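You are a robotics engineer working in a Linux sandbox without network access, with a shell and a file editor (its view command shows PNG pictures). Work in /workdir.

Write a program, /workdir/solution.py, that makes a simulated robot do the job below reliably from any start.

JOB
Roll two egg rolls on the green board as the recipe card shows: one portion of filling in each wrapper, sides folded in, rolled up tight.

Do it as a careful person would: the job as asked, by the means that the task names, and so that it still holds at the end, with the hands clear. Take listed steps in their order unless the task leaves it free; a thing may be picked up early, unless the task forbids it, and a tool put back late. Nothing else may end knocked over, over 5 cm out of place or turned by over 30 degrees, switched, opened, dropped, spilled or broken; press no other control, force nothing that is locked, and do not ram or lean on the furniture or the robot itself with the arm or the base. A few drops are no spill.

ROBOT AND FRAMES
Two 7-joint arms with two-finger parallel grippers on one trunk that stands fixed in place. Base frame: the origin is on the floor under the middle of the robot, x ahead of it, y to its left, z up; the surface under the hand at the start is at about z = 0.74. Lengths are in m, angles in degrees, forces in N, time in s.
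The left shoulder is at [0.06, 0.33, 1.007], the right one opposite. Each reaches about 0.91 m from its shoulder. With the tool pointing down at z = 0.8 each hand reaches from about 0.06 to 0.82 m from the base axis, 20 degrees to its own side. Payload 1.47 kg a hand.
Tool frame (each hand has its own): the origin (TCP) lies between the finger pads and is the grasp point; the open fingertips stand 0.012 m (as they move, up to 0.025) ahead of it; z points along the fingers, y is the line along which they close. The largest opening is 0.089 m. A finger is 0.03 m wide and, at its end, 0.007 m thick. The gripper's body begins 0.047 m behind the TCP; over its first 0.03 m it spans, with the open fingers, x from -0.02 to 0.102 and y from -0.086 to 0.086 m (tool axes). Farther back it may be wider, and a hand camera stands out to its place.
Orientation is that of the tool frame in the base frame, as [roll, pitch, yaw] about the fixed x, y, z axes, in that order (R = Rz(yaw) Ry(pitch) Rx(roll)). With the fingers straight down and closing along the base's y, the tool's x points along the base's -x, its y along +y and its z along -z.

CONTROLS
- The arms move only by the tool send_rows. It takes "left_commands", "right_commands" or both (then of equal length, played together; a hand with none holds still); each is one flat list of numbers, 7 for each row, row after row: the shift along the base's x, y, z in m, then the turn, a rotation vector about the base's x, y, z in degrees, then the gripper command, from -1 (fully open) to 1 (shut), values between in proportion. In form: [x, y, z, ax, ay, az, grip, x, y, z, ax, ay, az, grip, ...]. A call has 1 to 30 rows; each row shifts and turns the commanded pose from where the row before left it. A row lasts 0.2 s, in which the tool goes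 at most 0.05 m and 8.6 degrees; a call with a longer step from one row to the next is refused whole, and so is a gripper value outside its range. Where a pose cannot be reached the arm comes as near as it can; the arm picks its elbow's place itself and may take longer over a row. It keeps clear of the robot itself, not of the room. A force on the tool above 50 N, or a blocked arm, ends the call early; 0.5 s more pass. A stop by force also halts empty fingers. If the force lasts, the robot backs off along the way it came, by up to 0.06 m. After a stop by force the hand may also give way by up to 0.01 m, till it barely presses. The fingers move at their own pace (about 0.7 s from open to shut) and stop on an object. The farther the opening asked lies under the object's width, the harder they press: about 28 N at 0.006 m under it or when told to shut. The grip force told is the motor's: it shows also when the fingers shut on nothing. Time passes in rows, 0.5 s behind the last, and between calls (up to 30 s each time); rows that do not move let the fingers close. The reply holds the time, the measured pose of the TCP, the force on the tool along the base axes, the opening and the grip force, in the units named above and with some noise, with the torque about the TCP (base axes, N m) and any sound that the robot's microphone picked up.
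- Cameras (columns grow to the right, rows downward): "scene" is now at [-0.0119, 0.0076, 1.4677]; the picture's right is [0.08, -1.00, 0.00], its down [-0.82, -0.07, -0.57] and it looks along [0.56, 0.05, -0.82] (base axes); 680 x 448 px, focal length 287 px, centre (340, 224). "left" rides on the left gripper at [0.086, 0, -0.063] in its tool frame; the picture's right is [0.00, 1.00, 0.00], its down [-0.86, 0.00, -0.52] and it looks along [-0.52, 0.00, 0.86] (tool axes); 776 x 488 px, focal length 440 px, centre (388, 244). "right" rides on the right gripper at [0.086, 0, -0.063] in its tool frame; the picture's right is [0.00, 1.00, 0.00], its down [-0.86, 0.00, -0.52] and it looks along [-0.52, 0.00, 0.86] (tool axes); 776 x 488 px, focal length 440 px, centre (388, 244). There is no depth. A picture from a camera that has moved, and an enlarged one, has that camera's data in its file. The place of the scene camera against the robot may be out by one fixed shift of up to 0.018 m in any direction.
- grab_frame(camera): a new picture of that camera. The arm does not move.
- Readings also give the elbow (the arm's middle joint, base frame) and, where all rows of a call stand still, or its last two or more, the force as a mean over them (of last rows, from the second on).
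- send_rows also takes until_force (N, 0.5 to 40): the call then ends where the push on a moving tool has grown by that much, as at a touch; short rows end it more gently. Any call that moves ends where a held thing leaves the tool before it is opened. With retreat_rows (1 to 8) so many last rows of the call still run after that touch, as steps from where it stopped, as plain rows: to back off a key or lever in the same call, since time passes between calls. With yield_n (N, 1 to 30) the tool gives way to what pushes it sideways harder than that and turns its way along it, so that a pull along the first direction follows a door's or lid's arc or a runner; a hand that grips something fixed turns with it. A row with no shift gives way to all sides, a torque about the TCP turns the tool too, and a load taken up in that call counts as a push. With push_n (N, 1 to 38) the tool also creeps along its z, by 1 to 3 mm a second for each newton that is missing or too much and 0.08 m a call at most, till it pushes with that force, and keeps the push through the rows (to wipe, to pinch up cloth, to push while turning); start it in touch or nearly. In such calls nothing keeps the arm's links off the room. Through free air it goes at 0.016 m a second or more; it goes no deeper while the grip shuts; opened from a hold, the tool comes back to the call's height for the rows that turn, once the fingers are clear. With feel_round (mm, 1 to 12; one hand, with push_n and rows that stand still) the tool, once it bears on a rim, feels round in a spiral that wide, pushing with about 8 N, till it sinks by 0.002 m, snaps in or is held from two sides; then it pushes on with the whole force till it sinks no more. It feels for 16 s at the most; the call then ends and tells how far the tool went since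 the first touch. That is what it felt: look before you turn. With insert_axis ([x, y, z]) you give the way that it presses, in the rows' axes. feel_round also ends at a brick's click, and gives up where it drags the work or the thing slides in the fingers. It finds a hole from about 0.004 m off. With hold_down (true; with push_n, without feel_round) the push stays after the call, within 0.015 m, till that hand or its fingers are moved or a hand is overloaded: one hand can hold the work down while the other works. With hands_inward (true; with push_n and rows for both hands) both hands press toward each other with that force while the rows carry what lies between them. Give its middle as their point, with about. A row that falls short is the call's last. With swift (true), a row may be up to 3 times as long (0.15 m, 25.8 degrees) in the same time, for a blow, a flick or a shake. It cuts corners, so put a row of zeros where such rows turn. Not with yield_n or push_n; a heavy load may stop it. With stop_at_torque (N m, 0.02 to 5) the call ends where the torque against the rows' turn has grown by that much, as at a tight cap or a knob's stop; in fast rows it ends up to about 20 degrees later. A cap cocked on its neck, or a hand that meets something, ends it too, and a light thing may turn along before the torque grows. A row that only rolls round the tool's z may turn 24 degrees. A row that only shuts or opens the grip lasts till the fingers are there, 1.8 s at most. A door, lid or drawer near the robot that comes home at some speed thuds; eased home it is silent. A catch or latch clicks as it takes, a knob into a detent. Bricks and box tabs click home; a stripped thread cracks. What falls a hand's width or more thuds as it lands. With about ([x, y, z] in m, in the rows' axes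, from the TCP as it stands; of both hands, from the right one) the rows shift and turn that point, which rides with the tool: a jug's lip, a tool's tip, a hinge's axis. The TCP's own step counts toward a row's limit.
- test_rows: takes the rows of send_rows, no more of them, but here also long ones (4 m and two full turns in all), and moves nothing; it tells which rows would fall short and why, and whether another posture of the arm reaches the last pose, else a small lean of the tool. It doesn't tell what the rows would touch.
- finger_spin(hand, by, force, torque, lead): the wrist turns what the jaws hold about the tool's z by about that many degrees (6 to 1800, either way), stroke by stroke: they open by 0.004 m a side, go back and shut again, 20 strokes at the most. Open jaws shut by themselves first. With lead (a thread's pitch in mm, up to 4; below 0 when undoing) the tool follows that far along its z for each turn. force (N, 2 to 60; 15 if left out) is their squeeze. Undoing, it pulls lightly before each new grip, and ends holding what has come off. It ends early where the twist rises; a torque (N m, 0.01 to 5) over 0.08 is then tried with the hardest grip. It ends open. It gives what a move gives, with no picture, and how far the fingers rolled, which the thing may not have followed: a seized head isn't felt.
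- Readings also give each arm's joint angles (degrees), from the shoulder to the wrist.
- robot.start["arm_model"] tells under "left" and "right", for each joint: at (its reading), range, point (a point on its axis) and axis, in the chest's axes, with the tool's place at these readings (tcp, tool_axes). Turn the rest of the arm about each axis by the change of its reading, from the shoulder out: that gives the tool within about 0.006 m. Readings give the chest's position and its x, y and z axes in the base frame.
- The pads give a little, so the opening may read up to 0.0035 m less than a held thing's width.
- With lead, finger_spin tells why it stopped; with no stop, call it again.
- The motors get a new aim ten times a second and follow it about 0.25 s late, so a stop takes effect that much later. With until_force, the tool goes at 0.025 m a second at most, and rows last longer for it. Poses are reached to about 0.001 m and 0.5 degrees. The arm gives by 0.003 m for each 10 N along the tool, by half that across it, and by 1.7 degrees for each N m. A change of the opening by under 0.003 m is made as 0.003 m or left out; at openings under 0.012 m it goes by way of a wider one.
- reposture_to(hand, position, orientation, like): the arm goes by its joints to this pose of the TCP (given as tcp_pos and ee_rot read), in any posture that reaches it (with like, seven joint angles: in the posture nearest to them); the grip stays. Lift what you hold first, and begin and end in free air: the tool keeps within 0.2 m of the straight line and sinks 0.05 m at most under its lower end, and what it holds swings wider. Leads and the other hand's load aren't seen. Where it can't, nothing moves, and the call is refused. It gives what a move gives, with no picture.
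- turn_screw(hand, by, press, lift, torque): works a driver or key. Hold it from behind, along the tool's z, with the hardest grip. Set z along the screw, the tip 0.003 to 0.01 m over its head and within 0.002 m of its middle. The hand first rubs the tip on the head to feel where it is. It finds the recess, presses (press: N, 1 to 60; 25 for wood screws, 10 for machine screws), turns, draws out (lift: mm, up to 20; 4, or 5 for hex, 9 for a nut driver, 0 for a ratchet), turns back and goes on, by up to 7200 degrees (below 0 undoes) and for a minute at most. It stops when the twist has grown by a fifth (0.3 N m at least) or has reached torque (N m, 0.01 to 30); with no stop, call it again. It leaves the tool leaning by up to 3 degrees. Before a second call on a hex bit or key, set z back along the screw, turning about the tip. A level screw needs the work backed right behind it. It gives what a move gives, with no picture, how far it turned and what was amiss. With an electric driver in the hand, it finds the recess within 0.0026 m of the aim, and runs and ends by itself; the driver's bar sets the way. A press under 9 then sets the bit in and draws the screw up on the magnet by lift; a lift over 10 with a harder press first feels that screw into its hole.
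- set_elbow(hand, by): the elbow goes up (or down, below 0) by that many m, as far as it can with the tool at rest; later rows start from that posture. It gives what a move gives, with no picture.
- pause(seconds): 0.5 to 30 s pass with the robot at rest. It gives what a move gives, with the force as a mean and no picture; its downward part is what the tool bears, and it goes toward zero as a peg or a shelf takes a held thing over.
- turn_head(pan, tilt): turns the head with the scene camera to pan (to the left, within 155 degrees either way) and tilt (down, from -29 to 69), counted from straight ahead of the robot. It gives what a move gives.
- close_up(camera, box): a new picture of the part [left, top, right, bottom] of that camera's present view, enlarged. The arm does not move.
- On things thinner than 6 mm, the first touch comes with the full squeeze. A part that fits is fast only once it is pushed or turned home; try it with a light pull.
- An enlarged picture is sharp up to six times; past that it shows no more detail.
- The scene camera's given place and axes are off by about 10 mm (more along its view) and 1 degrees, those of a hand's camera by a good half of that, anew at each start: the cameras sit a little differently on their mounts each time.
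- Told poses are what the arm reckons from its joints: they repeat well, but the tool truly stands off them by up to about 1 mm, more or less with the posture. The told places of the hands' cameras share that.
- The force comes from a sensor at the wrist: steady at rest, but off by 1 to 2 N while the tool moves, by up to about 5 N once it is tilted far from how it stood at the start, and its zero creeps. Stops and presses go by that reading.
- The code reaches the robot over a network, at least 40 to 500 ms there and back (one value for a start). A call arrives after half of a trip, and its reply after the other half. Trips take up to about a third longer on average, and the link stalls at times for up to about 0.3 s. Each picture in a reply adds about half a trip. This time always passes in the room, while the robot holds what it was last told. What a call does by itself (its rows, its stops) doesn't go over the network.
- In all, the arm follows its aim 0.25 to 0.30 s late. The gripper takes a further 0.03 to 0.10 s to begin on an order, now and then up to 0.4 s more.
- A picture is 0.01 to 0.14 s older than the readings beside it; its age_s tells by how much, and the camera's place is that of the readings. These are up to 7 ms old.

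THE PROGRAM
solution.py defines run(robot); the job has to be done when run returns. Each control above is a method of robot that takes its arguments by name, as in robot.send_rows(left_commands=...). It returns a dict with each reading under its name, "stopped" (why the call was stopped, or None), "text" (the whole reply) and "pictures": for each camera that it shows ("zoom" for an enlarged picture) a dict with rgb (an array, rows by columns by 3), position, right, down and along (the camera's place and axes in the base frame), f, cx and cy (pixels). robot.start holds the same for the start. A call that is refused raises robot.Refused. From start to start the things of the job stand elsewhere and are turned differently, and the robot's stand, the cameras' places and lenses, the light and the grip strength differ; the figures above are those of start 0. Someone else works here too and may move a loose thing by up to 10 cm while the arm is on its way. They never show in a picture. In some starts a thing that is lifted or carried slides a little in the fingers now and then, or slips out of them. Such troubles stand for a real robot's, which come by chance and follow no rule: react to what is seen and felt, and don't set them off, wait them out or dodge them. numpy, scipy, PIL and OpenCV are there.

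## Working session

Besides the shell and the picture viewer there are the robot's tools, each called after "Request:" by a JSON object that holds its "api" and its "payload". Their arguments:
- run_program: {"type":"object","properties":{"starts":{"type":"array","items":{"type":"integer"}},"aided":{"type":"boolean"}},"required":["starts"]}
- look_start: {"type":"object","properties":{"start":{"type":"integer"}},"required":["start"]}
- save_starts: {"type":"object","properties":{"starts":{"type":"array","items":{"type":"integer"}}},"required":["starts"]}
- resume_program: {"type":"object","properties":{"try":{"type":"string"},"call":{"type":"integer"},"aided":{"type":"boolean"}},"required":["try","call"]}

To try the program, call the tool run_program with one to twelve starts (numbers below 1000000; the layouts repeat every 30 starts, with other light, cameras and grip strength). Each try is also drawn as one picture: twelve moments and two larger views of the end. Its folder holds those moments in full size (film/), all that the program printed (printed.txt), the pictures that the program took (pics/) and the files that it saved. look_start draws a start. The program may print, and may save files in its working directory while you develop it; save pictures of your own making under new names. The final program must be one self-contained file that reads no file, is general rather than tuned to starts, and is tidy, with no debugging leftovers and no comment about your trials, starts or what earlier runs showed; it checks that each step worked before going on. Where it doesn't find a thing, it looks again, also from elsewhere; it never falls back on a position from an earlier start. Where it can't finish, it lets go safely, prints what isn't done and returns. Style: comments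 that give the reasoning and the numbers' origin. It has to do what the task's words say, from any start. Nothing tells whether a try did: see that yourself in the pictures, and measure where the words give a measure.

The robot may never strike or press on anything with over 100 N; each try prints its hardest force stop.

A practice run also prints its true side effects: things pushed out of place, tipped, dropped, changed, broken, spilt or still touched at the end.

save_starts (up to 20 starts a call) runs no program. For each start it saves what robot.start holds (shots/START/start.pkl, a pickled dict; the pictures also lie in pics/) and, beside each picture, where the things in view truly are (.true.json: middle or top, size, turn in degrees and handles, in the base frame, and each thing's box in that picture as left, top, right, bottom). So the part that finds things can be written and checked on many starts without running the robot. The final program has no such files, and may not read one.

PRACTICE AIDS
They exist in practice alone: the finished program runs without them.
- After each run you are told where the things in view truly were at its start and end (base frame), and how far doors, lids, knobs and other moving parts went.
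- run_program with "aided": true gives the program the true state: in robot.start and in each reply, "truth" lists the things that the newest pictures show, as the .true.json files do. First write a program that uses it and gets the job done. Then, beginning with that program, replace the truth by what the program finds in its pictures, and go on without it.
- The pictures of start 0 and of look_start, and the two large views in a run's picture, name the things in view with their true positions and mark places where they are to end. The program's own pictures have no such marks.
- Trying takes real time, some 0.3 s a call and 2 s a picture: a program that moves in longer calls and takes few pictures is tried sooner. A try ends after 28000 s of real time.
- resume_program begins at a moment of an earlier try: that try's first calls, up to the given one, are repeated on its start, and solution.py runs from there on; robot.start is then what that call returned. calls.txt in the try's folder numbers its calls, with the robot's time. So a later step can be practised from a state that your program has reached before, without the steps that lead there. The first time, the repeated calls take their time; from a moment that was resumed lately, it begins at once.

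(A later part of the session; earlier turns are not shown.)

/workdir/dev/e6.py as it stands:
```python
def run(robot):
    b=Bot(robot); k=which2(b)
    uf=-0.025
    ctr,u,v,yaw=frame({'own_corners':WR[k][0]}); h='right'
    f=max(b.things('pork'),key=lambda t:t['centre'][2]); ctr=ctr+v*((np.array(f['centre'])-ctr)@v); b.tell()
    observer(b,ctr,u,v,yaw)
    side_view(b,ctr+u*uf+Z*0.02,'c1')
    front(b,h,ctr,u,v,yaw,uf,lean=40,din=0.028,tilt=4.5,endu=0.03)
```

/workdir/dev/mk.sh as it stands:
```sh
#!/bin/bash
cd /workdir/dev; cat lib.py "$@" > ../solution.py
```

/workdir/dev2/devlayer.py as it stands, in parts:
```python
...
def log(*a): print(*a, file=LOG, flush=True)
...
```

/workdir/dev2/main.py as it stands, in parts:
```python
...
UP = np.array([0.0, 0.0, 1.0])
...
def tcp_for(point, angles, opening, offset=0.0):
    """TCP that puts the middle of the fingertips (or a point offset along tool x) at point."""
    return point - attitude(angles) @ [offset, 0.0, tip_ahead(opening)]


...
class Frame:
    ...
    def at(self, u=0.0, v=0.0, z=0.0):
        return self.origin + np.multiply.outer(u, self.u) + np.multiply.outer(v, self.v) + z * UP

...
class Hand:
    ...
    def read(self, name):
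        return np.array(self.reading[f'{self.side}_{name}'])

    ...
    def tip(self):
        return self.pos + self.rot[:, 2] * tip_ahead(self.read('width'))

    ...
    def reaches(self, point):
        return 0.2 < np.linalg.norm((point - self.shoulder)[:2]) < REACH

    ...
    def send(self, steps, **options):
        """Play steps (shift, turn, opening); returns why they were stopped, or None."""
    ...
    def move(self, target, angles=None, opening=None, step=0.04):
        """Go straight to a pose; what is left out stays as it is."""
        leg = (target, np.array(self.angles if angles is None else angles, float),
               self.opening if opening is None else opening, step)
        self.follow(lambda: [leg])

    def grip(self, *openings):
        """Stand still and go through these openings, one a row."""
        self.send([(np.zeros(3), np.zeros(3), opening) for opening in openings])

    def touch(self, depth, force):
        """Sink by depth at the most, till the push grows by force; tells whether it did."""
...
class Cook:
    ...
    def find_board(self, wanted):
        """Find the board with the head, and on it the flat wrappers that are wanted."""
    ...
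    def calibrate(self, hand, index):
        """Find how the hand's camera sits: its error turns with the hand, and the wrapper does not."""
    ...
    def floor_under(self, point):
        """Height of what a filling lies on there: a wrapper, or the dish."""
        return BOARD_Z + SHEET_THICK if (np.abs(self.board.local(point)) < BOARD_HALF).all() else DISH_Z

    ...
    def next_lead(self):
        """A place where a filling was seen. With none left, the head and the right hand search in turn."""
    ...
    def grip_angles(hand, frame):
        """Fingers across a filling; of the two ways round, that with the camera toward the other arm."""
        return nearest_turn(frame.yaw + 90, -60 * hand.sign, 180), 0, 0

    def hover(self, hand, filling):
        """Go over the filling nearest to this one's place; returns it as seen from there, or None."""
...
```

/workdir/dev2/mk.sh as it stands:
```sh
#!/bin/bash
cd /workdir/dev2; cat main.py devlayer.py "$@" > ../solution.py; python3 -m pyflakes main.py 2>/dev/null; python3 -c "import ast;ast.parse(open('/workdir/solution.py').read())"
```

```bash
cd /workdir/dev2; sed -n 900,1180p main.py; cat devlayer.py; cat x_u.py
```

```text
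        self.note('packet', packet=packet)
        if packet.length > SHEET + 0.03 or abs(packet.frame.yaw - self.board.yaw) > 55:
            raise GiveUp('the wrapper is out of shape')
        self.packets[self.index] = packet
        return packet

    # -- steps 3 and 4: front edge over, roll; tight, seam down

    def look_at_packet(self, hand, packet):
        """Measure the packet from over its near end, again if that is not where it was thought to be."""
        for _ in range(6):
            guess = packet.frame
            view = self.use(hand).look(guess.at(u=0.015, z=0.25), (guess.yaw, -50, 0))
            self.check_board(view)
            try:
                packet = self.packet_in(view, guess, packet.length)
            except GiveUp:
                # The head sees the whole table, if too coarsely to work by.
                self.note('ask head')
                packet = self.packet_in(self.head_view(0), guess, packet.length)
                continue
            u, v = guess.local(packet.frame.origin)
            # Beyond these bounds the view slants, or a finger may hide a part of the outline.
            if -0.018 < u < 0.05 and abs(v) < 0.03:
                return packet
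        raise GiveUp('the wrapper is out of sight')

    def far_corner(self, packet):
        """How far ahead of the board's middle the tail reaches."""
        return self.board.local(packet.frame.at(packet.length, np.array([-FOLDED_HALF, FOLDED_HALF])))[:, 0].max()

    def overhangs(self, frame):
        """Whether the near end of a packet at frame is so far out that the filling would tilt off the board."""
        near, aside = self.board.local(frame.origin)
        return near < -0.15 or abs(aside) > 0.215

    def cramped(self, packet):
        """Whether the packet hangs over the board's edge, or the next stroke could take the roll over it."""
        return self.overhangs(packet.frame) or self.far_corner(packet) > (0.132 if packet.length > 0.185 else 0.1)

    def strain(self, hand, frame, length):
        """By how far the wrist would leave its free room in rolling a packet up from frame."""
        wrist = frame.at(np.linspace(0, length + 0.04, 4) - WRIST_BEHIND)
        own, other = [np.linalg.norm((wrist - h.shoulder)[:, :2], axis=1) for h in self.hands[::hand.sign]]
        # The elbow folds to 0.28 and stretches to 0.61, and the other shoulder needs 0.22. The wrist's
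        # joints stay within their range while the line of rolling passes 0.2 inward of the own shoulder.
        inward = hand.sign * frame.local(hand.shoulder)[1]
        return max(0.28 - own.min(), own.max() - 0.61, 0.22 - other.min(), 0.2 - inward,
                   3 * (NEAREST_X - frame.origin[0]), 0)

    def lane(self, packet):
        """The hand to roll with, and the nearest place and heading on the board at which it can."""
        # A packet's middle line keeps 0.08 from the board's ends. The right one is rolled first, and keeps
        # off the flat left wrapper; the farther left the board lies, the more room it has to leave.
        room = (-0.18, 0.185 if self.index else np.clip(-0.04 - self.board.origin[1], -0.165, -0.115))
        others = [corner for index, other in self.packets.items() if index != self.index for corner in other.corners()]
        frame, length = packet.frame, packet.length
        # The tail creeps ahead in rolling, so it should end 0.06 short of the board's far edge.
        tails = (min(self.far_corner(packet), 0.08), 0.08, 0.095, 0.11, 0.12)
        choices = []
        for far, v, turn in itertools.product(tails, np.arange(*room, 0.01), range(-30, 31, 3)):
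            end = self.board.moved(far - FOLDED_HALF * abs(np.sin(np.radians(turn))), v, turn)
            goal = end.moved(u=-length)
            near, aside = self.board.local(goal.origin)
            within = near > -0.143 and room[0] - 0.005 < aside < room[1]
            # The gripper is 0.086 wide each way.
            if within and all(abs(goal.local(corner)[1]) > 0.1 for corner in others):
                way = goal.gap_to(frame) + np.linalg.norm(end.origin - frame.at(length))
                # Room for the arm counts most, then room for the tail, then the way to slide.
                cost = way + 0.003 * abs(turn) + 10 * max(far - 0.08, 0)
                choices += [(cost + 20 * self.strain(hand, goal, length), hand, goal) for hand in self.hands]
        if not choices:
            raise GiveUp('there is no room on the board to roll it')
        return min(choices, key=lambda choice: choice[0])[1:]

    def slide(self, packet, goal):
        """Slide the packet to goal by its tail. Pads grip dough better than the board does: 3 N take it along."""
        frame, opening = packet.frame, 0.07
        # The fingers take hold beyond the roll, short of the far edge, and 0.015 within the board.
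        holds = np.linspace(0.058, packet.length - 0.012, 30)
        tips = self.board.local(frame.at(holds[:, None], np.array([-0.5, 0.5]) * opening))
        outside = np.maximum(np.abs(tips) - BOARD_HALF + 0.015, 0).max((1, 2))
        hold = holds[np.argmin(10 * outside + np.abs(holds - 0.1))]
        hand = self.use(self.nearest_hand((frame.at(hold) + goal.at(hold)) / 2))
        self.press_tail(hand, frame.moved(u=hold), opening, 3)
        shift, turn = goal.at(hold) - frame.at(hold), goal.yaw - frame.yaw
        hand.press(3, shift, turn, rows=int(max(np.linalg.norm(shift) / 0.006, abs(turn) / 1.5)) + 1)
        hand.move(hand.pos + 0.03 * UP, step=0.008)
        packet.frame = goal

    def line_up(self, packet):
        """Bring the packet to where a hand can roll it; returns that hand and the packet."""
        for _ in range(4):
            roller, goal = self.lane(packet)
            self.note('lane', hand=roller, frame=goal, length=packet.length)
            self.slide(packet, goal)
            packet = self.look_at_packet(roller, packet)
            if not self.overhangs(packet.frame):
                return roller, packet
        raise GiveUp('the wrapper would not stay on the board')

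    def come_down(self, hand, spot, angles, opening):
        """Bring the fingertips' lower corners down to spot; returns what the force sensor reads in free air."""
        # The fingers start wide, over the standing flaps, and gather them in on the way.
        above = np.r_[spot[:2], BOARD_Z + 0.068]
        hand.travel(tcp_for(above, angles, WIDEST, -FINGER_HALF), angles, safe_z=CLEAR_Z)
        # With the hand level the sensor reads some newtons off.
        hand.grip(WIDEST, WIDEST, WIDEST)
        free = hand.read('contact_force')
        self.note('free', hand=hand)
        hand.move(tcp_for(spot, angles, opening, -FINGER_HALF), opening=opening, step=0.006)
        return free

    def lay_flaps(self, hand, packet):
        """Press the flaps' front corners onto the lip, which lays the flaps down on the filling.

        Flaps that stand up are not caught under the roll: they stick out at its ends, or let it spring open.
        """
        # The tips come down 2.5 mm short of the filling, on the flaps' middles. With the fingers 20 degrees
        # down, the gripper's body stays over the board's level.
        spot = packet.frame.at(packet.core - 0.017, 0, 0.028)
        free = self.come_down(hand, spot, (packet.frame.yaw, -70, 0), 0.056)
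        hand.touch(0.02, 4)
        hand.press(12 + free[2])
        self.note('tuck', height=hand.height, force=hand.read('contact_force') - free)
        hand.move(hand.pos + 0.03 * UP - 0.01 * packet.frame.u, step=0.004)
        return self.look_at_packet(hand, packet)

    def stroke(self, hand, core, top, lead, advance, noses, pace):
        """Roll the packet, whose filling is at core, on by advance under the fingers' narrow sides.

        The tips come down to about top, by lead ahead of the filling's middle. noses: how far the
        fingers point down at the start and at the end. pace: how far the roll goes in a row.
        Returns how far it was rolled, and how far it may have slid on the board meanwhile.
        """
        # The fingers bear near both ends of the filling, so that it rolls straight. 6 N on each make the
        # wrapper hug it, and stay under the 7 N that would dent it.
        opening, force = 0.065, 12

        def pose(rolled):
            # The tip rides round with the roll till the finger's side is tangent, then unwinds from it.
            nose = np.radians(np.interp(rolled, [0, advance], noses))
            angles = np.array([core.yaw, np.degrees(nose) - 90, 0])
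            turned = np.arcsin(lead / ROLL_RADIUS) + rolled / ROLL_RADIUS
            contact = min(turned, nose)
            unwound = ROLL_RADIUS * (turned - contact)
            tip = core.at(rolled + ROLL_RADIUS * np.sin(contact) + unwound * np.cos(nose), 0,
                          top + ROLL_RADIUS * (np.cos(contact) - 1) - unwound * np.sin(nose))
            return tcp_for(tip, angles, opening, -FINGER_HALF), angles, opening

        poses = [pose(rolled) for rolled in np.linspace(0, advance, int(advance / pace) + 2)]
        steps = hand.steps_through(poses[1:], poses[0])
        free = self.come_down(hand, core.at(lead, 0, top), poses[0][1], opening)
        # Tips that sink lower than the filling is high have missed it. Under 0.02 the gripper's body
        # would meet the board.
        hand.touch(hand.height - 0.021, 2.5)
        on_top = hand.height > FILLING_HEIGHT
        if on_top:
            hand.press(force + free[2], rows=2)
        done, sliding, part = 0, False, round(0.02 / pace)
        while on_top and done < len(steps):
            self.note('stroke', hand=hand, frame=core, height=hand.height)
            # After each 0.02: dough slides on the board from 0.4 of the load on, an arm that lags is
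            # stuck, and tips close to the board have lost the roll.
            push = hand.read('contact_force') - free
            sliding = done > 0 and -push @ core.u > 0.38 * max(push[2], 5)
            stuck = (poses[done][0] - hand.pos) @ core.u > 0.012
            if sliding or stuck or hand.height < (0.01 if done else 0.02):
                self.note('abort', done=done, sliding=sliding)
                break
            hand.push_through(steps[done:done + part], force + free[2])
            done = min(done + part, len(steps))
        self.note('stroke', hand=hand, frame=core, height=hand.height)
        # A slow lift lets the roll settle instead of springing back.
        hand.angles = poses[done][1]
        hand.move(hand.pos + 0.016 * UP, step=0.002)
        return advance * done / len(steps), 0.015 * sliding

    def next_stroke(self, hand, packet, seam, bias):
        """The stroke that suits how much is rolled up. seam: how far the far edge is from the near end."""
        frame = packet.frame.moved(u=packet.core + bias)
        # Each half turn takes up 0.055 of the length. Under 8 degrees of nose the wrist nears the table;
        # far over 14 the fingers squeeze the filling out backward. The first two strokes go slowly, so
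        # that the front edge has time to tuck under. 0.069 is all that the fingers' length allows.
        if packet.length > 0.185:
            return self.stroke(hand, frame, 0.036, -0.002, 0.065, (8, 15), 0.002)
        if packet.length > 0.135:
            return self.stroke(hand, frame, 0.048, 0, 0.069, (12, 14), 0.0025)
        # The roll stops just past the seam. Any farther, and that would come up behind and open.
        advance = np.clip(seam - packet.core + 0.004, 0.01, 0.069)
        return self.stroke(hand, frame, 0.048, -0.002, advance, (10, 14), 0.005)

    def roll_up(self, packet):
        """Roll till no tail is left and the seam is underneath; returns the hand that did it."""
        hand, packet = self.line_up(packet)
        bias, seam, finishing, mishaps, flaps_down = 0.0, packet.length, 0, 0, False
        # Three strokes close a roll; the rest are for the seam and for a roll that springs back.
        for _ in range(12):
            try:
                # A packet that nears the board's edge is drawn back while there is enough tail to hold.
                if seam > 0.07 and (self.cramped(packet) or self.strain(hand, packet.frame, packet.length) > 0.07):
                    hand, packet = self.line_up(packet)
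                    seam = packet.length
                if packet.length > 0.185 and not flaps_down:
                    packet, flaps_down = self.lay_flaps(hand, packet), True
                rolled, slid = self.next_stroke(hand, packet, seam, bias)
            except GiveUp:
                mishaps += 1
                if mishaps > 2:
                    raise
                self.note('mishap')
                rolled, slid = 0, 0
            edge = packet.frame.at(seam)
            finishing += packet.length < CLOSED
            # The roll may stay or spring back, so the camera goes halfway.
            packet.frame, packet.length = packet.frame.moved(u=rolled / 2), packet.length - rolled / 2
            packet = self.look_at_packet(hand, packet)
            # Once the far edge is hidden under the roll, it is taken to lie where it last lay.
            before, seam = seam, min(packet.frame.local(edge)[0] + slid, packet.length - 0.003)
            if packet.length > CLOSED + 0.012 or (packet.length > CLOSED and seam > packet.length - 0.012):
                seam = packet.length
            self.note('seam', seam=round(seam, 3))
            # Done when the roll rests on its seam, or keeps rocking back onto the strip just before it.
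            if seam < packet.length / 2 + 0.014 or (finishing > 2 and packet.length < CLOSED):
                return hand
            if before - seam > 0.025 or packet.length < CLOSED:
                bias = 0.0
            else:
                # Fingers set too far back shove the roll at once; too far ahead, they lose it later.
                bias = np.clip(bias + (0.006 if rolled < 0.03 else -0.003), -0.005, 0.015)
        raise GiveUp('the roll would not close')

    # -- the whole

    def work(self):
        self.find_board([0, 1])
        self.calibrate(self.hands[0], 1)
        self.calibrate(self.hands[1], 0)
        undone, rollers = {}, {}
        # The left wrapper is filled first, as its filling may have to go by way of the right one.
        try:
            self.fill(1)
        except GiveUp as trouble:
            undone[1] = trouble
        for index in sorted({0, 1} - set(undone)):
            self.index = index
            try:
                rollers[index] = self.roll_up(self.fold_sides(index))
            except GiveUp as trouble:
                undone[index] = trouble
        # The first roll has lain unwatched beside the work on the second.
        self.index = 0
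        try:
            if 0 in rollers:
                packet = self.look_at_packet(rollers[0], self.packets[0])
                if packet.length > CLOSED + 0.012:
                    self.roll_up(packet)
        except GiveUp as trouble:
            undone[0] = trouble
        for index, trouble in undone.items():
            print(f'Not done: the {("right", "left")[index]} roll: {trouble}')

    def clear(self):
        """Let go and take both hands away, the one at work first."""
        for hand in sorted(self.hands, key=lambda hand: hand.pos[2]):
            try:
                hand.park()
            except GiveUp as trouble:
                print(f'Not done: moving clear: {trouble}')


def run(robot):
    cook = Cook(robot)
    try:
        cook.work()
    except GiveUp as trouble:
        print(f'Not done: both rolls: {trouble}')
    finally:
        cook.clear()


# ======================================================== dev layer (logging only)
import pickle, time, traceback
LOG = open('log.txt', 'a')
def log(*a): print(*a, file=LOG, flush=True)
def r3(x, n=3): return np.round(np.array(x, float), n).tolist()

class Spy:
    def __init__(s, robot): s.r = robot; s.start = robot.start; s.Refused = robot.Refused; s.truth = None; s.n = 0; s.pic = None
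    def __getattr__(s, name):
        def call(**kw):
            r = getattr(s.r, name)(**kw); s.n += 1
            if name in ('grab_frame', 'close_up'):
                s.truth = r.get('truth'); s.pic = list(r['pictures'].values())[0]
            if name == 'send_rows':
                h = 'left' if 'left_commands' in kw else 'right'
                log('   .%d t=%s %s n=%d %s p=%s F=%s w=%s g=%s %s %s' % (s.n, r['time'], h[0], len(kw[h + '_commands']) // 7, 'P' if 'push_n' in kw else 'U' if 'until_force' in kw else '-', r[h + '_tcp_pos'], r[h + '_contact_force'], r[h + '_width'], r[h + '_grasp_force'], (r['stopped'] or '')[:60], r.get('sound') or ''))
            return r
        return call

class DevCook(Cook):
    count = 0; tag = 'x'; watch = True
    def near(s, name, p):
        ts = [t for t in (s.robot.truth or []) if name in t['name'] and np.linalg.norm((np.array(t['centre']) - p)[:2]) < 0.13]
        return min(ts, key=lambda t: np.linalg.norm(np.array(t['centre']) - p), default=None)
    def keep(s, name):
        cv2.imwrite(name + '.jpg', np.ascontiguousarray(np.array(s.robot.pic['rgb'], np.uint8)[..., ::-1]))
    def note(s, what, **k):
        out = ''
        f = k.get('frame')
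        if what in ('calibrated', 'sheet'):
            t = s.near('wrapper', f.origin); out = 'miss %.4f z %.4f' % (k['miss'], BOARD_Z)
            if t: out += ' err %s' % r3(f.local(np.array(t['own_corners']).mean(0)), 4)
            if what == 'calibrated': out += ' mount %s' % r3(k['hand'].mount, 4)
        elif what in ('filling', 'placed'):
            t = s.near('pork', f.origin)
            if t: out = 'err %s yawerr %.1f tilt %s' % (r3(f.local(np.array(t['centre'])), 4), nearest_turn(t['yaw'] + 90 - f.yaw, 0, 180), t['tilt'])
            if what == 'placed': out += ' off %s skew %.1f' % (r3(k['off'], 4), k['skew'])
        elif what in ('grip', 'pinch'): out = 'w %s g %s' % (k['hand'].read('width'), k['hand'].read('grasp_force'))
        elif what == 'packet':
            p = k['packet']; s.count += 1; name = '%s%02d' % (s.tag, s.count); s.keep(name)
            out = '%s at %s yaw %.1f L %.3f W %.3f tail %.3f' % (name, r3(s.board.local(p.frame.origin)), p.frame.yaw, p.length, p.width, p.tail_off)
            if p.pink is not None: out += ' pink %s n%d' % (r3(np.percentile(p.pink[:, 0], [5, 95])), len(p.pink))
            t = s.near('pork', p.frame.origin); w = s.near('wrapper', p.frame.at(p.length / 2))
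            if t: out += ' | core %s skew %.0f tilt %s' % (r3(p.frame.local(np.array(t['centre']))), nearest_turn(t['yaw'] + 90 - p.frame.yaw, 0, 180), t['tilt'])
            if w: out += ' | far %s top %.3f open %s' % (r3(p.frame.local(np.array(w['own_corners'])[2:].mean(0))), w['top_z'] - BOARD_Z, w['lies_open'])
            if w and t: out += ' ears %s' % r3([[*(p.frame.local(np.array(c)) - p.frame.local(np.array(t['centre']))), c[2] - BOARD_Z] for c in w['own_corners'][:2]])
        elif what == 'free':
            h = k['hand']; s.free = h.read('contact_force'), h.read('torque'); out = '%s q %s E %s' % (h.side, r3(h.read('joint angles'), 0), r3(h.read('elbow'), 2))
        elif what == 'lane':
            h = k['hand']; out = '%s near %s turn %.0f strain %.3f' % (h.side, r3(s.board.local(f.origin)), f.yaw - s.board.yaw, s.strain(h, f, k['length']))
        elif what == 'stroke':
            h = k['hand']; F = h.read('contact_force') - s.free[0]; T = h.read('torque') - s.free[1]
            x = -(T @ f.v + 0.008 * (F @ f.u)) / max(F[2], 1)
            out = 'tcp %.3f z %.4f F %.1f %.1f %.1f contact %.3f (%.3f) side %.3f' % (f.local(h.pos)[0], k['height'], F @ f.u, F @ f.v, F[2], f.local(h.pos)[0] + x, x, T @ f.u / max(F[2], 1))
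            if s.watch:
                s.robot.grab_frame(camera=h.side)
                t = s.near('pork', h.pos); w = s.near('wrapper', h.pos)
                if t: out += ' | core %.3f z %.3f tilt %s skew %.0f' % (f.local(np.array(t['centre']))[0], t['centre'][2] - BOARD_Z, t['tilt'], nearest_turn(t['yaw'] + 90 - f.yaw, 0, 180))
                if w: out += ' far %.3f' % f.local(np.array(w['own_corners'])[2:].mean(0))[0]
        else: out = ' '.join('%s=%s' % kv for kv in k.items())
        log(what, '#%d' % s.robot.n, out)
    def fold_sides(s, index):
        s.tag = 'RL'[index]; s.count = 0; s.index = index; log('==', s.tag)
        return super().fold_sides(index)

def run(robot):
    cook = COOK(Spy(robot))
    try:
        cook.work()
    except GiveUp as trouble:
        print(f'Not done: {trouble}')
    except Exception:
        print(traceback.format_exc())
    cook.clear()
COOK = DevCook
DevCook.watch = False
```

```bash
cd /workdir; ls; ls runs 2>/dev/null | tail -30; cat dev2/x_grip.py; cat dev2/r.py; cat dev2/e6.py
```

```text
__pycache__
dev
dev2
pics
runs
shots
solution.py
start0
085_start191
085_start192
086_start159
087_start159
088_start210
088_start211
088_start212
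088_start213
088_start214
088_start215
088_start216
088_start218
088_start219
088_start220
088_start221
088_start222
089_start159
089_start182
089_start185
089_start193
089_start194
089_start212
089_start223
089_start224
089_start240
089_start241
089_start242
089_start243
090_start223
091_start223
class X(DevCook):
    def work(s):
        s.find_board(); hand = s.hands[1]; s.calibrate(hand, 0)
        # in air
        rng = np.random.default_rng(1)
        def go(w, rows=1):
            hand.send([(np.zeros(3), np.zeros(3), w)] * rows)
            return '%.4f/%.1f' % (hand.read('width'), hand.read('grasp_force'))
        filling = s.loose_filling([])
        level = s.filling_level(filling.origin)
        above = np.r_[filling.origin[:2], level + 0.11]
        hand.travel(above, s.grip_angles(hand, filling))
        middle = Frame(np.r_[above[:2], level + FILLING[2] / 2], filling.yaw)
        filling = min(Plan(hand.look(), middle, (0.16, 0.16)).fillings(), key=lambda f: np.linalg.norm(f.origin - middle.origin))
        angles = s.grip_angles(hand, filling)
        hand.move(tcp_for(filling.at(z=0.025), angles, 0.048), angles, 0.048)
        hand.touch(hand.tip[2] - level - 0.004, 1.5)
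        def steps(ws):
            hand.send([(np.zeros(3), np.zeros(3), w) for w in ws]); return '%.4f/%.1f' % (hand.read('width'), hand.read('grasp_force'))
        log('GRIP stepwise', [(go(.0357), steps([.0326, .0295, .0264]))[1] for _ in range(16)])
        log('GRIP ramp', [(go(.0357), steps(np.linspace(.0357, .0264, 10)))[1] for _ in range(8)])
        log('GRIP direct', [(go(.0357), steps([.0264]))[1] for _ in range(12)])
        go(.045); hand.move(hand.pos + .06 * UP)
COOK = X
"""r.py RUN START PACKET exp.py : build a solution that resumes right after that packet picture."""
import sys,re,subprocess
run,start,name,exp=sys.argv[1:5]
L=open('/workdir/runs/%s_start%s/log.txt'%(run,start)).read().splitlines()
mounts=[eval(l.split('mount ')[1]) for l in L if l.startswith('calibrated')]
i=[k for k,l in enumerate(L) if l.startswith('packet') and ' %s '%name in l][0]
call=int(L[i].split('#')[1].split()[0])
side=[l for l in L[:i] if l.startswith('   .')][-1].split()[2]
length=float(re.search(r' L (\S+)',L[i])[1])
open('/tmp/res.py','w').write('''
class Resume(DevCook):
    def work(s):
        for h, m in zip(s.hands, %r): h.mount = np.array(m); h.parked = True
        h = s.hands[%d]; h.parked = False; h.level = True
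        h.angles = Rotation.from_matrix(h.rot @ attitude((0, 0, 0))).as_euler('ZYX', degrees=True)
        eye = h.pos + h.rot @ CAMERA_IN_TOOL
        s.board = Frame(np.r_[eye[:2], BOARD_Z], h.angles[0]).moved(u=-0.05)
        s.tag = 'R'; log('==', 'R')
        p = s.packet_in(h.look(), Frame(np.r_[eye[:2], BOARD_Z], h.angles[0]), %r)
        experiment(s, h, p)
COOK = Resume
'''%(mounts,side=='r',length)+open(exp).read()+'\nARGS = %r\n'%(sys.argv[5:],))
subprocess.run(['./mk.sh','/tmp/res.py'])
print('try %s_start%s call %d'%(run,start,call))
DevCook.check_board = lambda s, v: None
def experiment(s, h, p):
    s.watch = True
    for a in ARGS:
        k, *v = a.split(','); log('PARAMS', a)
        kw = {x.split('=')[0]: float(x.split('=')[1]) for x in v}
        if k == 'K':
            p = s.lay_flaps(h, p); continue
        f = p.frame.moved(u=p.core + kw.pop('bias', 0))
        d = dict(F=dict(top=0.036, lead=-0.002, advance=0.065, n0=8, n1=15, pace=0.002),
                 S=dict(top=0.048, lead=0, advance=0.069, n0=12, n1=14, pace=0.0025),
                 T=dict(top=0.048, lead=-0.002, advance=np.clip(p.length - p.core + 0.001, 0.01, 0.069), n0=10, n1=14, pace=0.005))[k]
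        global OF; OF = kw.pop('o', 0.065), kw.pop('f', 12)
        d.update(kw); d['noses'] = d.pop('n0'), d.pop('n1')
        rolled, _ = s.stroke(h, f, **d)
        p.frame, p.length = p.frame.moved(u=rolled / 2), p.length - rolled / 2
        p = s.look_at_packet(h, p)
DevCook.clear = lambda s: None
```

```bash
cd /workdir/runs; for d in 088_* 089_*; do echo -n "$d: "; grep '^grip' $d/log.txt | sed 's/grip #\([0-9]*\) w 0.0\([0-9]*\) g \(.*\)/\2:\3/' | tr '\n' ' '; echo; done; grep -l GRIP */log.txt; grep -h GRIP */log.txt
```

```text
088_start210: 265:1.7 273:1.1 265:2.2 
088_start211: 273:0.8 273:1.2 273:1.3 
088_start212: 264:1.9 267:1.8 273:1.5 26:2.0 
088_start213: 267:1.0 261:6.1 271:1.2 
088_start214: 269:1.3 271:1.0 271:6.5 
088_start215: 268:0.5 264:1.1 268:1.8 255:6.6 
088_start216: 273:1.5 264:1.4 273:1.3 
088_start218: 272:0.6 264:1.9 272:0.8 
088_start219: 259:0.7 259:1.7 266:1.0 
088_start220: 26:1.3 269:1.7 
088_start221: 272:1.3 269:0.9 
088_start222: 274:0.9 274:0.9 
089_start159: 272:0.6 265:1.5 272:0.9 267:1.0 
089_start182: 273:1.5 265:5.3 269:1.4 273:1.2 
089_start185: 273:0.9 261:1.6 24:18.7 261:0.8 
089_start193: 276:0.8 276:6.0 
089_start194: 252:16.1 269:0.6 259:2.1 269:1.2 273:1.7 
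089_start212: 264:1.8 273:1.1 267:0.9 
089_start223: 276:1.5 248:18.6 264:0.8 
089_start224: 273:4.5 248:16.1 26:0.0 223:17.8 248:1.2 267:0.8 273:0.8 
089_start240: 264:2.0 264:2.2 264:2.2 
089_start241: 274:1.2 263:2.1 266:0.6 263:2.4 
089_start242: 271:1.1 257:6.1 271:0.5 269:1.0 
089_start243: 263:2.3 274:1.0 259:1.8 
030_start1/log.txt
030_start2/log.txt
030_start7/log.txt
031_start0/log.txt
031_start37/log.txt
031_start7/log.txt
GRIP 0.03 0.0344/0.1 0.0304/0.3 0.0304/0.1 0.0304/0.5
GRIP 0.029 0.0344/0.0 0.0292/0.0 0.0292/0.1 0.0292/0.0
GRIP 0.0285 0.0344/0.0 0.0284/0.8 0.0284/0.4 0.0284/0.1
GRIP 0.028 0.0344/0.1 0.0288/0.7 0.0288/0.5 0.0288/0.1
GRIP 0.0275 0.0336/0.0 0.0280/0.8 0.0280/0.8 0.0280/0.1
GRIP 0.027 0.0336/0.1 0.0272/0.8 0.0272/1.0 0.0272/1.2
GRIP 0.027 0.0340/0.0 0.0272/0.3 0.0272/0.6 0.0272/1.2
GRIP 0.0265 0.0344/0.0 0.0268/0.8 0.0268/0.3 0.0268/0.4
GRIP 0.0265 0.0336/0.0 0.0272/0.7 0.0264/0.1 0.0268/0.5
GRIP 0.026 0.0336/0.0 0.0260/0.6 0.0260/0.4 0.0260/0.5
GRIP 0.026 0.0336/0.1 0.0260/0.7 0.0260/0.1 0.0260/0.6
GRIP 0.026 0.0340/0.0 0.0260/0.3 0.0260/0.4 0.0260/0.2
GRIP 0.027 0.0340/0.1 0.0272/0.0 0.0272/0.2 0.0272/0.0
GRIP 0.028 0.0340/0.0 0.0280/0.0 0.0280/0.1 0.0280/0.0
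GRIP 0.029 0.0340/0.2 0.0292/0.0 0.0292/0.1 0.0292/0.1
GRIP 0.03 0.0340/0.1 0.0301/0.1 0.0301/0.0 0.0301/0.5
GRIP 0.029 0.0340/0.1 0.0288/0.6 0.0288/0.2 0.0288/0.4
GRIP 0.0285 0.0337/0.0 0.0288/0.0 0.0288/0.2 0.0288/0.1
GRIP 0.028 0.0337/0.1 0.0275/0.1 0.0275/0.6 0.0275/0.8
GRIP 0.0275 0.0337/0.0 0.0275/0.1 0.0275/0.1 0.0275/0.0
GRIP 0.027 0.0337/0.0 0.0268/0.1 0.0268/0.1 0.0268/0.1
GRIP 0.027 0.0337/0.0 0.0268/0.0 0.0268/0.0 0.0268/0.0
GRIP 0.0265 0.0337/0.0 0.0265/0.0 0.0268/0.1 0.0268/0.1
GRIP 0.0265 0.0337/0.1 0.0265/0.1 0.0265/0.0 0.0265/0.0
GRIP 0.026 0.0337/0.0 0.0256/0.0 0.0256/0.0 0.0256/0.1
GRIP 0.026 0.0337/0.0 0.0256/0.0 0.0256/0.1 0.0256/0.1
GRIP 0.026 0.0337/0.1 0.0256/0.1 0.0256/0.0 0.0256/0.1
GRIP 0.027 0.0337/0.1 0.0265/0.1 0.0265/0.0 0.0265/0.0
GRIP 0.028 0.0337/0.0 0.0275/0.1 0.0275/0.2 0.0275/0.0
GRIP 0.029 0.0337/0.0 0.0284/0.1 0.0284/0.1 0.0284/0.1
GRIP 0.03 0.0337/0.2 0.0295/0.3 0.0295/0.0 0.0295/0.4
GRIP 0.029 0.0337/0.1 0.0288/0.0 0.0288/0.1 0.0288/1.0
GRIP 0.0285 0.0337/0.1 0.0288/0.2 0.0288/0.7 0.0288/0.3
GRIP 0.028 0.0337/0.0 0.0281/0.9 0.0281/0.4 0.0281/0.8
GRIP 0.0275 0.0340/0.0 0.0236/13.0 0.0275/0.1 0.0281/0.0
GRIP 0.027 0.0340/0.1 0.0272/0.6 0.0272/0.6 0.0272/0.2
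GRIP 0.027 0.0340/0.1 0.0275/0.2 0.0275/0.7 0.0275/0.9
GRIP 0.0265 0.0344/0.1 0.0268/0.6 0.0268/0.2 0.0268/0.3
GRIP 0.0265 0.0337/0.1 0.0268/0.1 0.0272/0.4 0.0272/0.7
GRIP 0.026 0.0340/0.1 0.0239/17.4 0.0268/0.8 0.0268/0.3
GRIP 0.026 0.0337/0.0 0.0265/0.4 0.0265/1.5 0.0265/0.9
GRIP 0.026 0.0340/0.0 0.0265/0.1 0.0268/0.5 0.0268/0.3
GRIP 0.027 0.0337/0.0 0.0268/0.3 0.0268/0.1 0.0268/0.3
GRIP 0.028 0.0337/0.1 0.0275/0.1 0.0275/0.1 0.0275/0.0
GRIP 0.029 0.0337/0.1 0.0288/0.1 0.0288/0.0 0.0288/0.1
GRIP stepwise ['0.0260/2.1', '0.0268/1.0', '0.0260/2.1', '0.0264/1.6', '0.0260/2.2', '0.0268/1.4', '0.0268/1.4', '0.0268/1.0', '0.0268/1.1', '0.0268/1.2', '0.0260/1.9', '0.0268/1.2', '0.0260/1.9', '0.0260/2.2', '0.0268/1.5', '0.0260/1.8']
GRIP ramp ['0.0256/1.5', '0.0256/1.4', '0.0260/1.2', '0.0264/1.0', '0.0268/0.0', '0.0268/0.1', '0.0268/0.1', '0.0268/0.0']
GRIP direct ['0.0268/0.0', '0.0268/0.1', '0.0268/0.1', '0.0268/0.1', '0.0268/0.0', '0.0268/0.0', '0.0268/0.0', '0.0268/0.0', '0.0268/0.1', '0.0268/0.0', '0.0268/0.2', '0.0268/0.1']
GRIP stepwise ['0.0261/2.4', '0.0269/1.4', '0.0269/1.5', '0.0269/1.8', '0.0261/1.5', '0.0269/1.3', '0.0261/2.2', '0.0269/1.5', '0.0265/2.5', '0.0269/1.5', '0.0261/2.6', '0.0261/2.6', '0.0269/1.8', '0.0261/1.3', '0.0265/1.9', '0.0261/2.2']
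GRIP ramp ['0.0265/1.9', '0.0265/1.9', '0.0261/2.5', '0.0261/2.6', '0.0261/1.9', '0.0273/2.5', '0.0269/1.6', '0.0261/2.4']
GRIP direct ['0.0261/2.3', '0.0261/1.9', '0.0265/2.0', '0.0261/1.6', '0.0261/1.5', '0.0265/1.3', '0.0261/2.1', '0.0265/1.9', '0.0269/0.0', '0.0265/0.9', '0.0269/0.2', '0.0269/0.3']
GRIP stepwise ['0.0265/2.5', '0.0265/2.2', '0.0268/0.9', '0.0268/1.7', '0.0268/1.3', '0.0268/1.5', '0.0272/1.7', '0.0265/2.0', '0.0265/2.2', '0.0259/2.1', '0.0268/1.4', '0.0265/2.0', '0.0268/1.2', '0.0265/2.4', '0.0268/1.5', '0.0259/5.7']
GRIP ramp ['0.0265/1.9', '0.0268/0.9', '0.0268/0.2', '0.0252/16.0', '0.0265/0.0', '0.0268/0.3', '0.0265/0.6', '0.0272/0.4']
GRIP direct ['0.0268/0.5', '0.0268/0.7', '0.0268/0.4', '0.0265/0.6', '0.0265/0.8', '0.0268/0.4', '0.0268/0.3', '0.0268/0.2', '0.0265/1.2', '0.0265/0.5', '0.0268/0.3', '0.0268/0.5']
```

```bash
cd /workdir/runs; grep -n -B3 -A4 '^grip' 089_start224/log.txt | cut -c1-190 | head -90
```

```text
19-   .24 t=58.9 r n=17 U p=[0.5481, -0.1694, 0.7707] F=[-0.3, -0.1, 0.1] w=0.048 g=0.0  
20-   .25 t=60.2 r n=2 - p=[0.5481, -0.1695, 0.7708] F=[-0.2, -0.1, 0.2] w=0.036 g=0.0  
21-   .26 t=61.5 r n=3 - p=[0.5481, -0.1695, 0.7708] F=[-0.4, -0.3, 0.3] w=0.0273 g=4.5  
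22:grip #26 w 0.0273 g 4.5
23-   .27 t=62.3 r n=2 - p=[0.5481, -0.1695, 0.7709] F=[-0.2, -0.2, 0.0] w=0.0276 g=1.5 stopped in row 2 (right hand): the held thing left the tool; 
24-   .28 t=66.4 r n=17 - p=[0.356, 0.0849, 0.8125] F=[-0.1, -0.3, -0.3] w=0.0273 g=0.7  
25-   .29 t=70.5 r n=17 U p=[0.3559, 0.0854, 0.7802] F=[0.1, -0.2, -0.4] w=0.0273 g=0.7  
26-   .30 t=72.4 r n=3 - p=[0.3557, 0.0854, 0.7801] F=[0.1, -0.3, 0.0] w=0.045 g=0.0  
--
32-   .36 t=88.5 l n=17 U p=[0.3561, 0.0887, 0.7789] F=[0.0, -0.4, 0.0] w=0.0484 g=0.0  
33-   .37 t=89.9 l n=2 - p=[0.356, 0.0885, 0.7795] F=[0.1, -0.2, -0.2] w=0.0363 g=0.1  
34-   .38 t=91.2 l n=3 - p=[0.3558, 0.0884, 0.7796] F=[-0.1, -0.3, 0.4] w=0.0248 g=16.1  
35:grip #38 w 0.0248 g 16.1
36-   .39 t=91.9 l n=2 - p=[0.3571, 0.089, 0.7798] F=[0.1, 0.0, -0.2] w=0.0273 g=0.1 stopped in row 2 (left hand): the held thing left the tool;  
37-   .40 t=93.4 l n=3 - p=[0.3569, 0.0889, 0.7799] F=[-0.1, -0.1, -0.1] w=0.026 g=0.0  
38:grip #40 w 0.026 g 0.0
39-   .41 t=94.9 l n=3 - p=[0.3568, 0.0889, 0.78] F=[0.0, 0.0, 0.2] w=0.0223 g=17.8  
40:grip #41 w 0.0223 g 17.8
41-   .42 t=95.6 l n=2 - p=[0.3568, 0.0889, 0.78] F=[0.1, -0.1, -0.3] w=0.0248 g=0.1 stopped in row 1 (left hand): the held thing left the tool;  
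42-   .43 t=97.1 l n=3 - p=[0.3568, 0.0889, 0.78] F=[0.2, -0.1, -0.2] w=0.0248 g=1.2  
43:grip #43 w 0.0248 g 1.2
44-   .44 t=100.8 l n=14 - p=[0.3413, 0.3363, 0.8128] F=[0.2, 0.2, -0.5] w=0.0245 g=0.4  
45-   .45 t=105.0 l n=17 U p=[0.3417, 0.3362, 0.7801] F=[-0.1, -0.1, -0.6] w=0.0245 g=0.4  
46-   .46 t=106.5 l n=3 - p=[0.3418, 0.3362, 0.7802] F=[-0.2, -0.1, -0.2] w=0.0453 g=0.1  
47-   .47 t=108.0 l n=4 - p=[0.3415, 0.3364, 0.8406] F=[-0.1, 0.1, -0.7] w=0.0453 g=0.1  
--
61-   .63 t=143.2 r n=17 U p=[0.4881, -0.2062, 0.7728] F=[0.0, 0.2, 0.2] w=0.0484 g=0.0  
62-   .64 t=144.6 r n=2 - p=[0.488, -0.2062, 0.7728] F=[0.0, 0.3, 0.2] w=0.0357 g=0.0  
63-   .65 t=145.9 r n=3 - p=[0.488, -0.2062, 0.7729] F=[0.1, 0.1, 0.3] w=0.0267 g=0.8  
64:grip #65 w 0.0267 g 0.8
65-   .66 t=147.7 r n=17 - p=[0.4826, -0.194, 0.8132] F=[-0.4, 0.2, 0.1] w=0.0264 g=0.2 stopped in row 5 (right hand): the held thing left the tool; 
66-   .67 t=151.4 r n=15 - p=[0.3563, 0.0868, 0.8146] F=[-0.1, 0.0, 0.1] w=0.0264 g=0.0  
67-   .68 t=155.5 r n=17 U p=[0.3563, 0.0868, 0.7823] F=[-0.1, 0.1, 0.2] w=0.0264 g=0.1  
68-   .69 t=157.4 r n=3 - p=[0.3563, 0.0868, 0.7824] F=[-0.2, 0.2, 0.1] w=0.0453 g=0.0  
--
77-   .79 t=182.6 r n=17 U p=[0.4872, -0.2067, 0.7718] F=[-0.4, 0.2, 0.2] w=0.0484 g=0.1  
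78-   .80 t=183.9 r n=2 - p=[0.4871, -0.2066, 0.772] F=[-0.3, 0.0, 0.1] w=0.0357 g=0.0  
79-   .81 t=185.4 r n=3 - p=[0.4872, -0.2066, 0.7721] F=[-0.4, 0.0, 0.3] w=0.0273 g=0.8  
80:grip #81 w 0.0273 g 0.8
81-   .82 t=189.6 r n=17 - p=[0.3571, 0.0865, 0.814] F=[-0.3, 0.0, -0.7] w=0.0273 g=0.9  
82-   .83 t=193.7 r n=17 U p=[0.3568, 0.0861, 0.7813] F=[-0.4, 0.1, -0.4] w=0.0273 g=0.9  
83-   .84 t=195.7 r n=3 - p=[0.3567, 0.0862, 0.7816] F=[-0.3, 0.1, 0.1] w=0.045 g=0.2  
84-   .85 t=197.0 r n=3 - p=[0.3565, 0.0863, 0.8415] F=[-0.3, 0.2, -0.1] w=0.045 g=0.0  
```

```bash
cd /workdir/runs; cat > /tmp/g.py <<'E'
import glob,re,sys
rows=[]
for d in sorted(glob.glob('0[6-8]*_start*')):
    try: L=open(d+'/log.txt').read().splitlines()
    except: continue
    last=None;k=0;prev=None
    for i,l in enumerate(L):
        if l.startswith('filling'): last=l;k=0
        if l.startswith('grip'):
            m=re.match(r'grip #(\d+) w (\S+) g (\S+)',l)
            if not m: continue
            p=re.search(r'p=\[(.*?)\] F=\[(.*?)\]',L[i-1])
            t=[float(re.search(r't=(\S+)',x)[1]) for x in L[max(i-3,0):i] if x.startswith('   .')]
            rows.append((d,int(m[1]),k,float(m[2]),float(m[3]),L[i-1].split()[2],p[1].split(',')[2],p[2],round(t[-1]-t[-2],1),last.split(' ',2)[2] if last else ''))
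            k+=1
print(len(rows),sum(r[4]>4 for r in rows),sum(r[4]>10 for r in rows))
for r in rows:
    if r[4]>3: print(*r)
import numpy as np
print()
for r in rows[::14]: print(*r)
E
python3 /tmp/g.py
```

```text
301 30 10
061_start100 44 0 0.0265 7.6 r  0.7728 0.1, 0.1, 0.9 1.2 err [0.0001, 0.0017] yawerr -1.6 tilt 0
061_start104 38 1 0.0244 16.7 l  0.7816 0.3, 0.0, 0.5 1.8 err [0.0011, -0.0018] yawerr -0.3 tilt 0
061_start90 26 0 0.0265 7.2 r  0.7724 -0.2, 0.0, 0.3 1.2 err [-0.0017, 0.0017] yawerr -0.7 tilt 0
061_start92 55 1 0.0255 5.1 r  0.7723 -0.3, 0.0, 0.1 1.6 err [0.0007, 0.0031] yawerr -0.7 tilt 1
061_start94 55 1 0.0264 6.4 r  0.7725 -0.1, -0.4, 0.7 1.3 err [-0.0025, 0.0015] yawerr -2.6 tilt 1
061_start97 149 0 0.0256 14.3 l  0.7815 -0.5, 0.1, 0.1 1.2 err [-0.0025, -0.0016] yawerr -1.3 tilt 0
067_start122 37 0 0.026 5.9 l  0.7812 0.2, 0.2, 0.0 1.2 err [0.0019, -0.0009] yawerr 0.2 tilt 0
067_start123 26 0 0.0262 7.1 r  0.7722 0.1, -0.2, 0.3 1.3 err [-0.0007, 0.0008] yawerr -0.7 tilt 0
074_start153 61 0 0.0259 10.7 l  0.7817 0.2, 0.3, 0.1 1.4 
074_start155 44 2 0.0228 18.1 r  0.7724 -0.1, -0.2, 0.2 1.5 
074_start162 102 2 0.0256 6.9 r  0.7812 0.3, 0.3, 0.4 1.6 
074_start164 37 0 0.0267 7.7 l  0.7809 -0.1, 0.3, 0.8 1.2 
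085_start180 37 0 0.0254 16.5 l  0.782 -0.7, -0.1, 0.6 1.2 err [-0.0001, -0.0003] yawerr -0.1 tilt 0
085_start181 60 0 0.0261 9.9 r  0.7725 -0.2, -0.2, 0.2 1.5 err [-0.0007, 0.002] yawerr -3.0 tilt 1
085_start182 42 0 0.0265 5.0 r  0.7723 0.2, 0.0, 0.4 1.4 err [-0.0017, 0.0009] yawerr -3.2 tilt 1
085_start186 25 0 0.0265 7.8 l  0.7704 0.3, 0.5, 0.7 1.4 err [0.0005, -0.0017] yawerr 1.0 tilt 0
085_start189 42 0 0.0272 6.4 l  0.7817 -0.7, -0.1, -0.2 1.4 err [-0.0008, -0.0001] yawerr -0.7 tilt 0
085_start191 43 1 0.026 6.4 r  0.7712 0.2, -0.2, 0.6 1.4 err [0.0012, -0.0008] yawerr -1.0 tilt 1
088_start213 37 0 0.0261 6.1 l  0.7812 0.1, 0.1, 0.6 1.2 err [0.0003, -0.003] yawerr -0.0 tilt 0
088_start214 61 0 0.0271 6.5 r  0.7725 0.1, 0.1, 0.0 1.2 err [-0.0009, 0.0023] yawerr -2.1 tilt 1
088_start215 58 0 0.0255 6.6 r  0.7709 -0.5, 0.0, 0.0 1.2 err [0.0009, 0.0023] yawerr -2.1 tilt 1
089_start182 37 0 0.0265 5.3 l  0.7808 -0.2, 0.1, -0.2 1.4 err [-0.002, -0.0026] yawerr -1.2 tilt 0
089_start185 55 0 0.024 18.7 r  0.7723 0.0, -0.2, 0.1 1.2 err [-0.0004, 0.0023] yawerr -2.2 tilt 1
089_start193 45 0 0.0276 6.0 r  0.7718 0.2, 0.3, 0.4 1.3 err [0.0008, 0.0019] yawerr -2.4 tilt 1
089_start194 26 0 0.0252 16.1 r  0.7723 -0.3, -0.2, 0.5 1.3 err [-0.0015, 0.0003] yawerr -2.1 tilt 0
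089_start223 47 0 0.0248 18.6 r  0.7723 -0.3, 0.4, 0.5 1.8 err [0.0011, 0.0025] yawerr -0.7 tilt 1
089_start224 26 0 0.0273 4.5 r  0.7708 -0.4, -0.3, 0.3 1.3 err [-0.0014, 0.0001] yawerr -1.7 tilt 0
089_start224 38 0 0.0248 16.1 l  0.7796 -0.1, -0.3, 0.4 1.3 err [-0.0002, -0.0024] yawerr -0.2 tilt 0
089_start224 41 2 0.0223 17.8 l  0.78 0.0, 0.0, 0.2 1.5 err [-0.0002, -0.0024] yawerr -0.2 tilt 0
089_start242 37 0 0.0257 6.1 l  0.7822 -0.9, 0.0, 1.9 1.6 err [-0.0013, -0.002] yawerr 0.9 tilt 0

060_start104 17 0 0.0266 1.8 r  0.779 0.0, -0.1, -0.6 3.1 err [0.0006, 0.0018] yawerr -1.2 tilt 0
060_start104 176 0 0.0266 0.6 r  0.7812 -0.1, -0.1, 0.7 2.8 err [0.0, 0.0014] yawerr -1.9 tilt 0
060_start91 126 0 0.0263 0.2 r  0.7819 0.0, 0.2, 0.6 2.5 err [0.0011, 0.0028] yawerr 1.1 tilt 30
060_start91 232 1 0.0248 0.1 r  0.7809 -0.5, -0.2, 0.5 2.7 err [0.0014, 0.0026] yawerr 0.4 tilt 31
061_start90 26 0 0.0265 7.2 r  0.7724 -0.2, 0.0, 0.3 1.2 err [-0.0017, 0.0017] yawerr -0.7 tilt 0
061_start94 37 0 0.0271 1.0 l  0.7817 -0.3, -0.4, -0.4 1.3 err [-0.0008, -0.0015] yawerr -0.7 tilt 0
061_start97 88 0 0.0273 0.6 l  0.7814 -0.3, 0.2, 0.2 1.5 err [-0.0019, -0.0015] yawerr -1.4 tilt 0
061_start99 68 0 0.0272 1.1 l  0.7811 -0.3, 0.2, -0.4 1.3 err [-0.0009, -0.0017] yawerr 0.4 tilt 0
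067_start124 26 0 0.0264 2.5 r  0.7727 -0.2, -0.5, 0.3 1.5 err [0.001, 0.0027] yawerr -0.9 tilt 0
067_start129 59 0 0.026 1.7 r  0.7727 0.3, 0.0, 0.5 1.5 err [-0.0012, 0.002] yawerr -0.0 tilt 1
074_start153 44 0 0.0271 0.8 l  0.7806 0.6, -0.1, 0.4 1.4 
074_start155 47 4 0.0243 1.0 r  0.7724 0.2, 0.0, -0.2 1.5 
074_start160 44 0 0.0271 0.8 r  0.7726 0.0, 0.1, 0.6 1.7 
074_start164 26 0 0.0272 1.6 r  0.7727 -0.1, 0.6, 0.4 1.4 
085_start182 44 1 0.0269 1.2 r  0.7723 0.1, 0.1, 0.4 1.6 err [-0.0017, 0.0009] yawerr -3.2 tilt 1
085_start189 42 0 0.0272 6.4 l  0.7817 -0.7, -0.1, -0.2 1.4 err [-0.0008, -0.0001] yawerr -0.7 tilt 0
088_start211 42 0 0.0273 1.2 l  0.7817 -0.5, 0.2, 0.6 1.4 err [-0.0009, -0.0018] yawerr -1.6 tilt 0
088_start215 40 0 0.0268 1.8 l  0.7816 -0.2, -0.3, 0.4 1.2 err [-0.0013, -0.0015] yawerr -0.6 tilt 0
088_start221 44 0 0.0269 0.9 r  0.772 0.0, -0.2, 0.4 1.3 err [0.0004, 0.0027] yawerr -0.8 tilt 1
089_start185 57 1 0.0261 0.8 r  0.7722 -0.1, -0.3, 0.2 1.4 err [-0.0004, 0.0023] yawerr -2.2 tilt 1
089_start224 26 0 0.0273 4.5 r  0.7708 -0.4, -0.3, 0.3 1.3 err [-0.0014, 0.0001] yawerr -1.7 tilt 0
089_start242 26 0 0.0271 1.1 r  0.7713 -0.1, 0.0, 0.2 1.5 err [-0.0013, 0.0008] yawerr 0.7 tilt 0
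```

```bash
cd /workdir/dev2; cat > x_grip2.py <<'E'
class X(DevCook):
    def work(s):
        s.find_board([0, 1]); hand = s.hands[1]; s.calibrate(hand, 0)
        rng = np.random.default_rng(int(abs(s.board.origin[0]) * 1e6))
        rd = lambda: '%.4f/%.1f' % (hand.read('width'), hand.read('grasp_force'))
        for n in range(2):
            filling = None
            while filling is None:
                lead = s.next_lead()
                if not hand.reaches(lead.origin): continue
                filling = s.hover(hand, lead)
            s.placed[n] = filling
            floor, angles = s.floor_under(filling.origin), s.grip_angles(hand, filling)
            hand.move(tcp_for(filling.at(z=0.025), angles, 0.048), angles, 0.048)
            if hand.touch(hand.tip[2] - floor - 0.004, 1.5): hand.move(hand.pos + 0.002 * UP)
            home = hand.pos
            spikes = 0
            for rep in range(20):
                kind = 'ABCG'[(rep + n * 2) % 4]
                a = np.array(angles) + [rng.uniform(-2, 2), 0, 0]
                hand.move(home + filling.u * rng.uniform(-0.0015, 0.0015) + filling.v * rng.uniform(-0.008, 0.008), a, 0.044)
                out = []
                hand.grip(0.04, 0.036)
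                for o in np.arange(0.0281 if kind == 'C' else 0.0267, 0.0205, -0.0007):
                    if kind == 'A': hand.grip(o + 0.0062, o + 0.0031, o)
                    elif kind in 'BC':
                        hand.grip(o + 0.0062, o + 0.0031, o + 0.0031); hand.grip(o)
                    else:
                        hand.grip(o + 0.0062, o + 0.0031, o + 0.0031)
                        Z = np.zeros(3)
                        hand.send([(UP * 0.007, Z, o + 0.0031)] * 2 + [(Z, Z, o + 0.0031)] + [(Z, Z, o)] * 2)
                        out.append('(' + rd())
                        hand.send([(-UP * 0.002, Z, o)] * 7)
                        out.append('Fz%.1f)' % hand.read('contact_force')[2])
                    out.append('%.4f:' % o + rd())
                    g = hand.read('grasp_force')
                    if g > 4:
                        spikes += 1; hand.grip(o, o); out.append('SPIKE>' + rd()); break
                    if g > 0.65: break
                log('GRIP', kind, *out)
                hand.grip(0.036, 0.044)
                if spikes > 1: break
            hand.move(hand.pos + .06 * UP)
COOK = X
E
./mk.sh x_grip2.py
```

```text
(no output)
```

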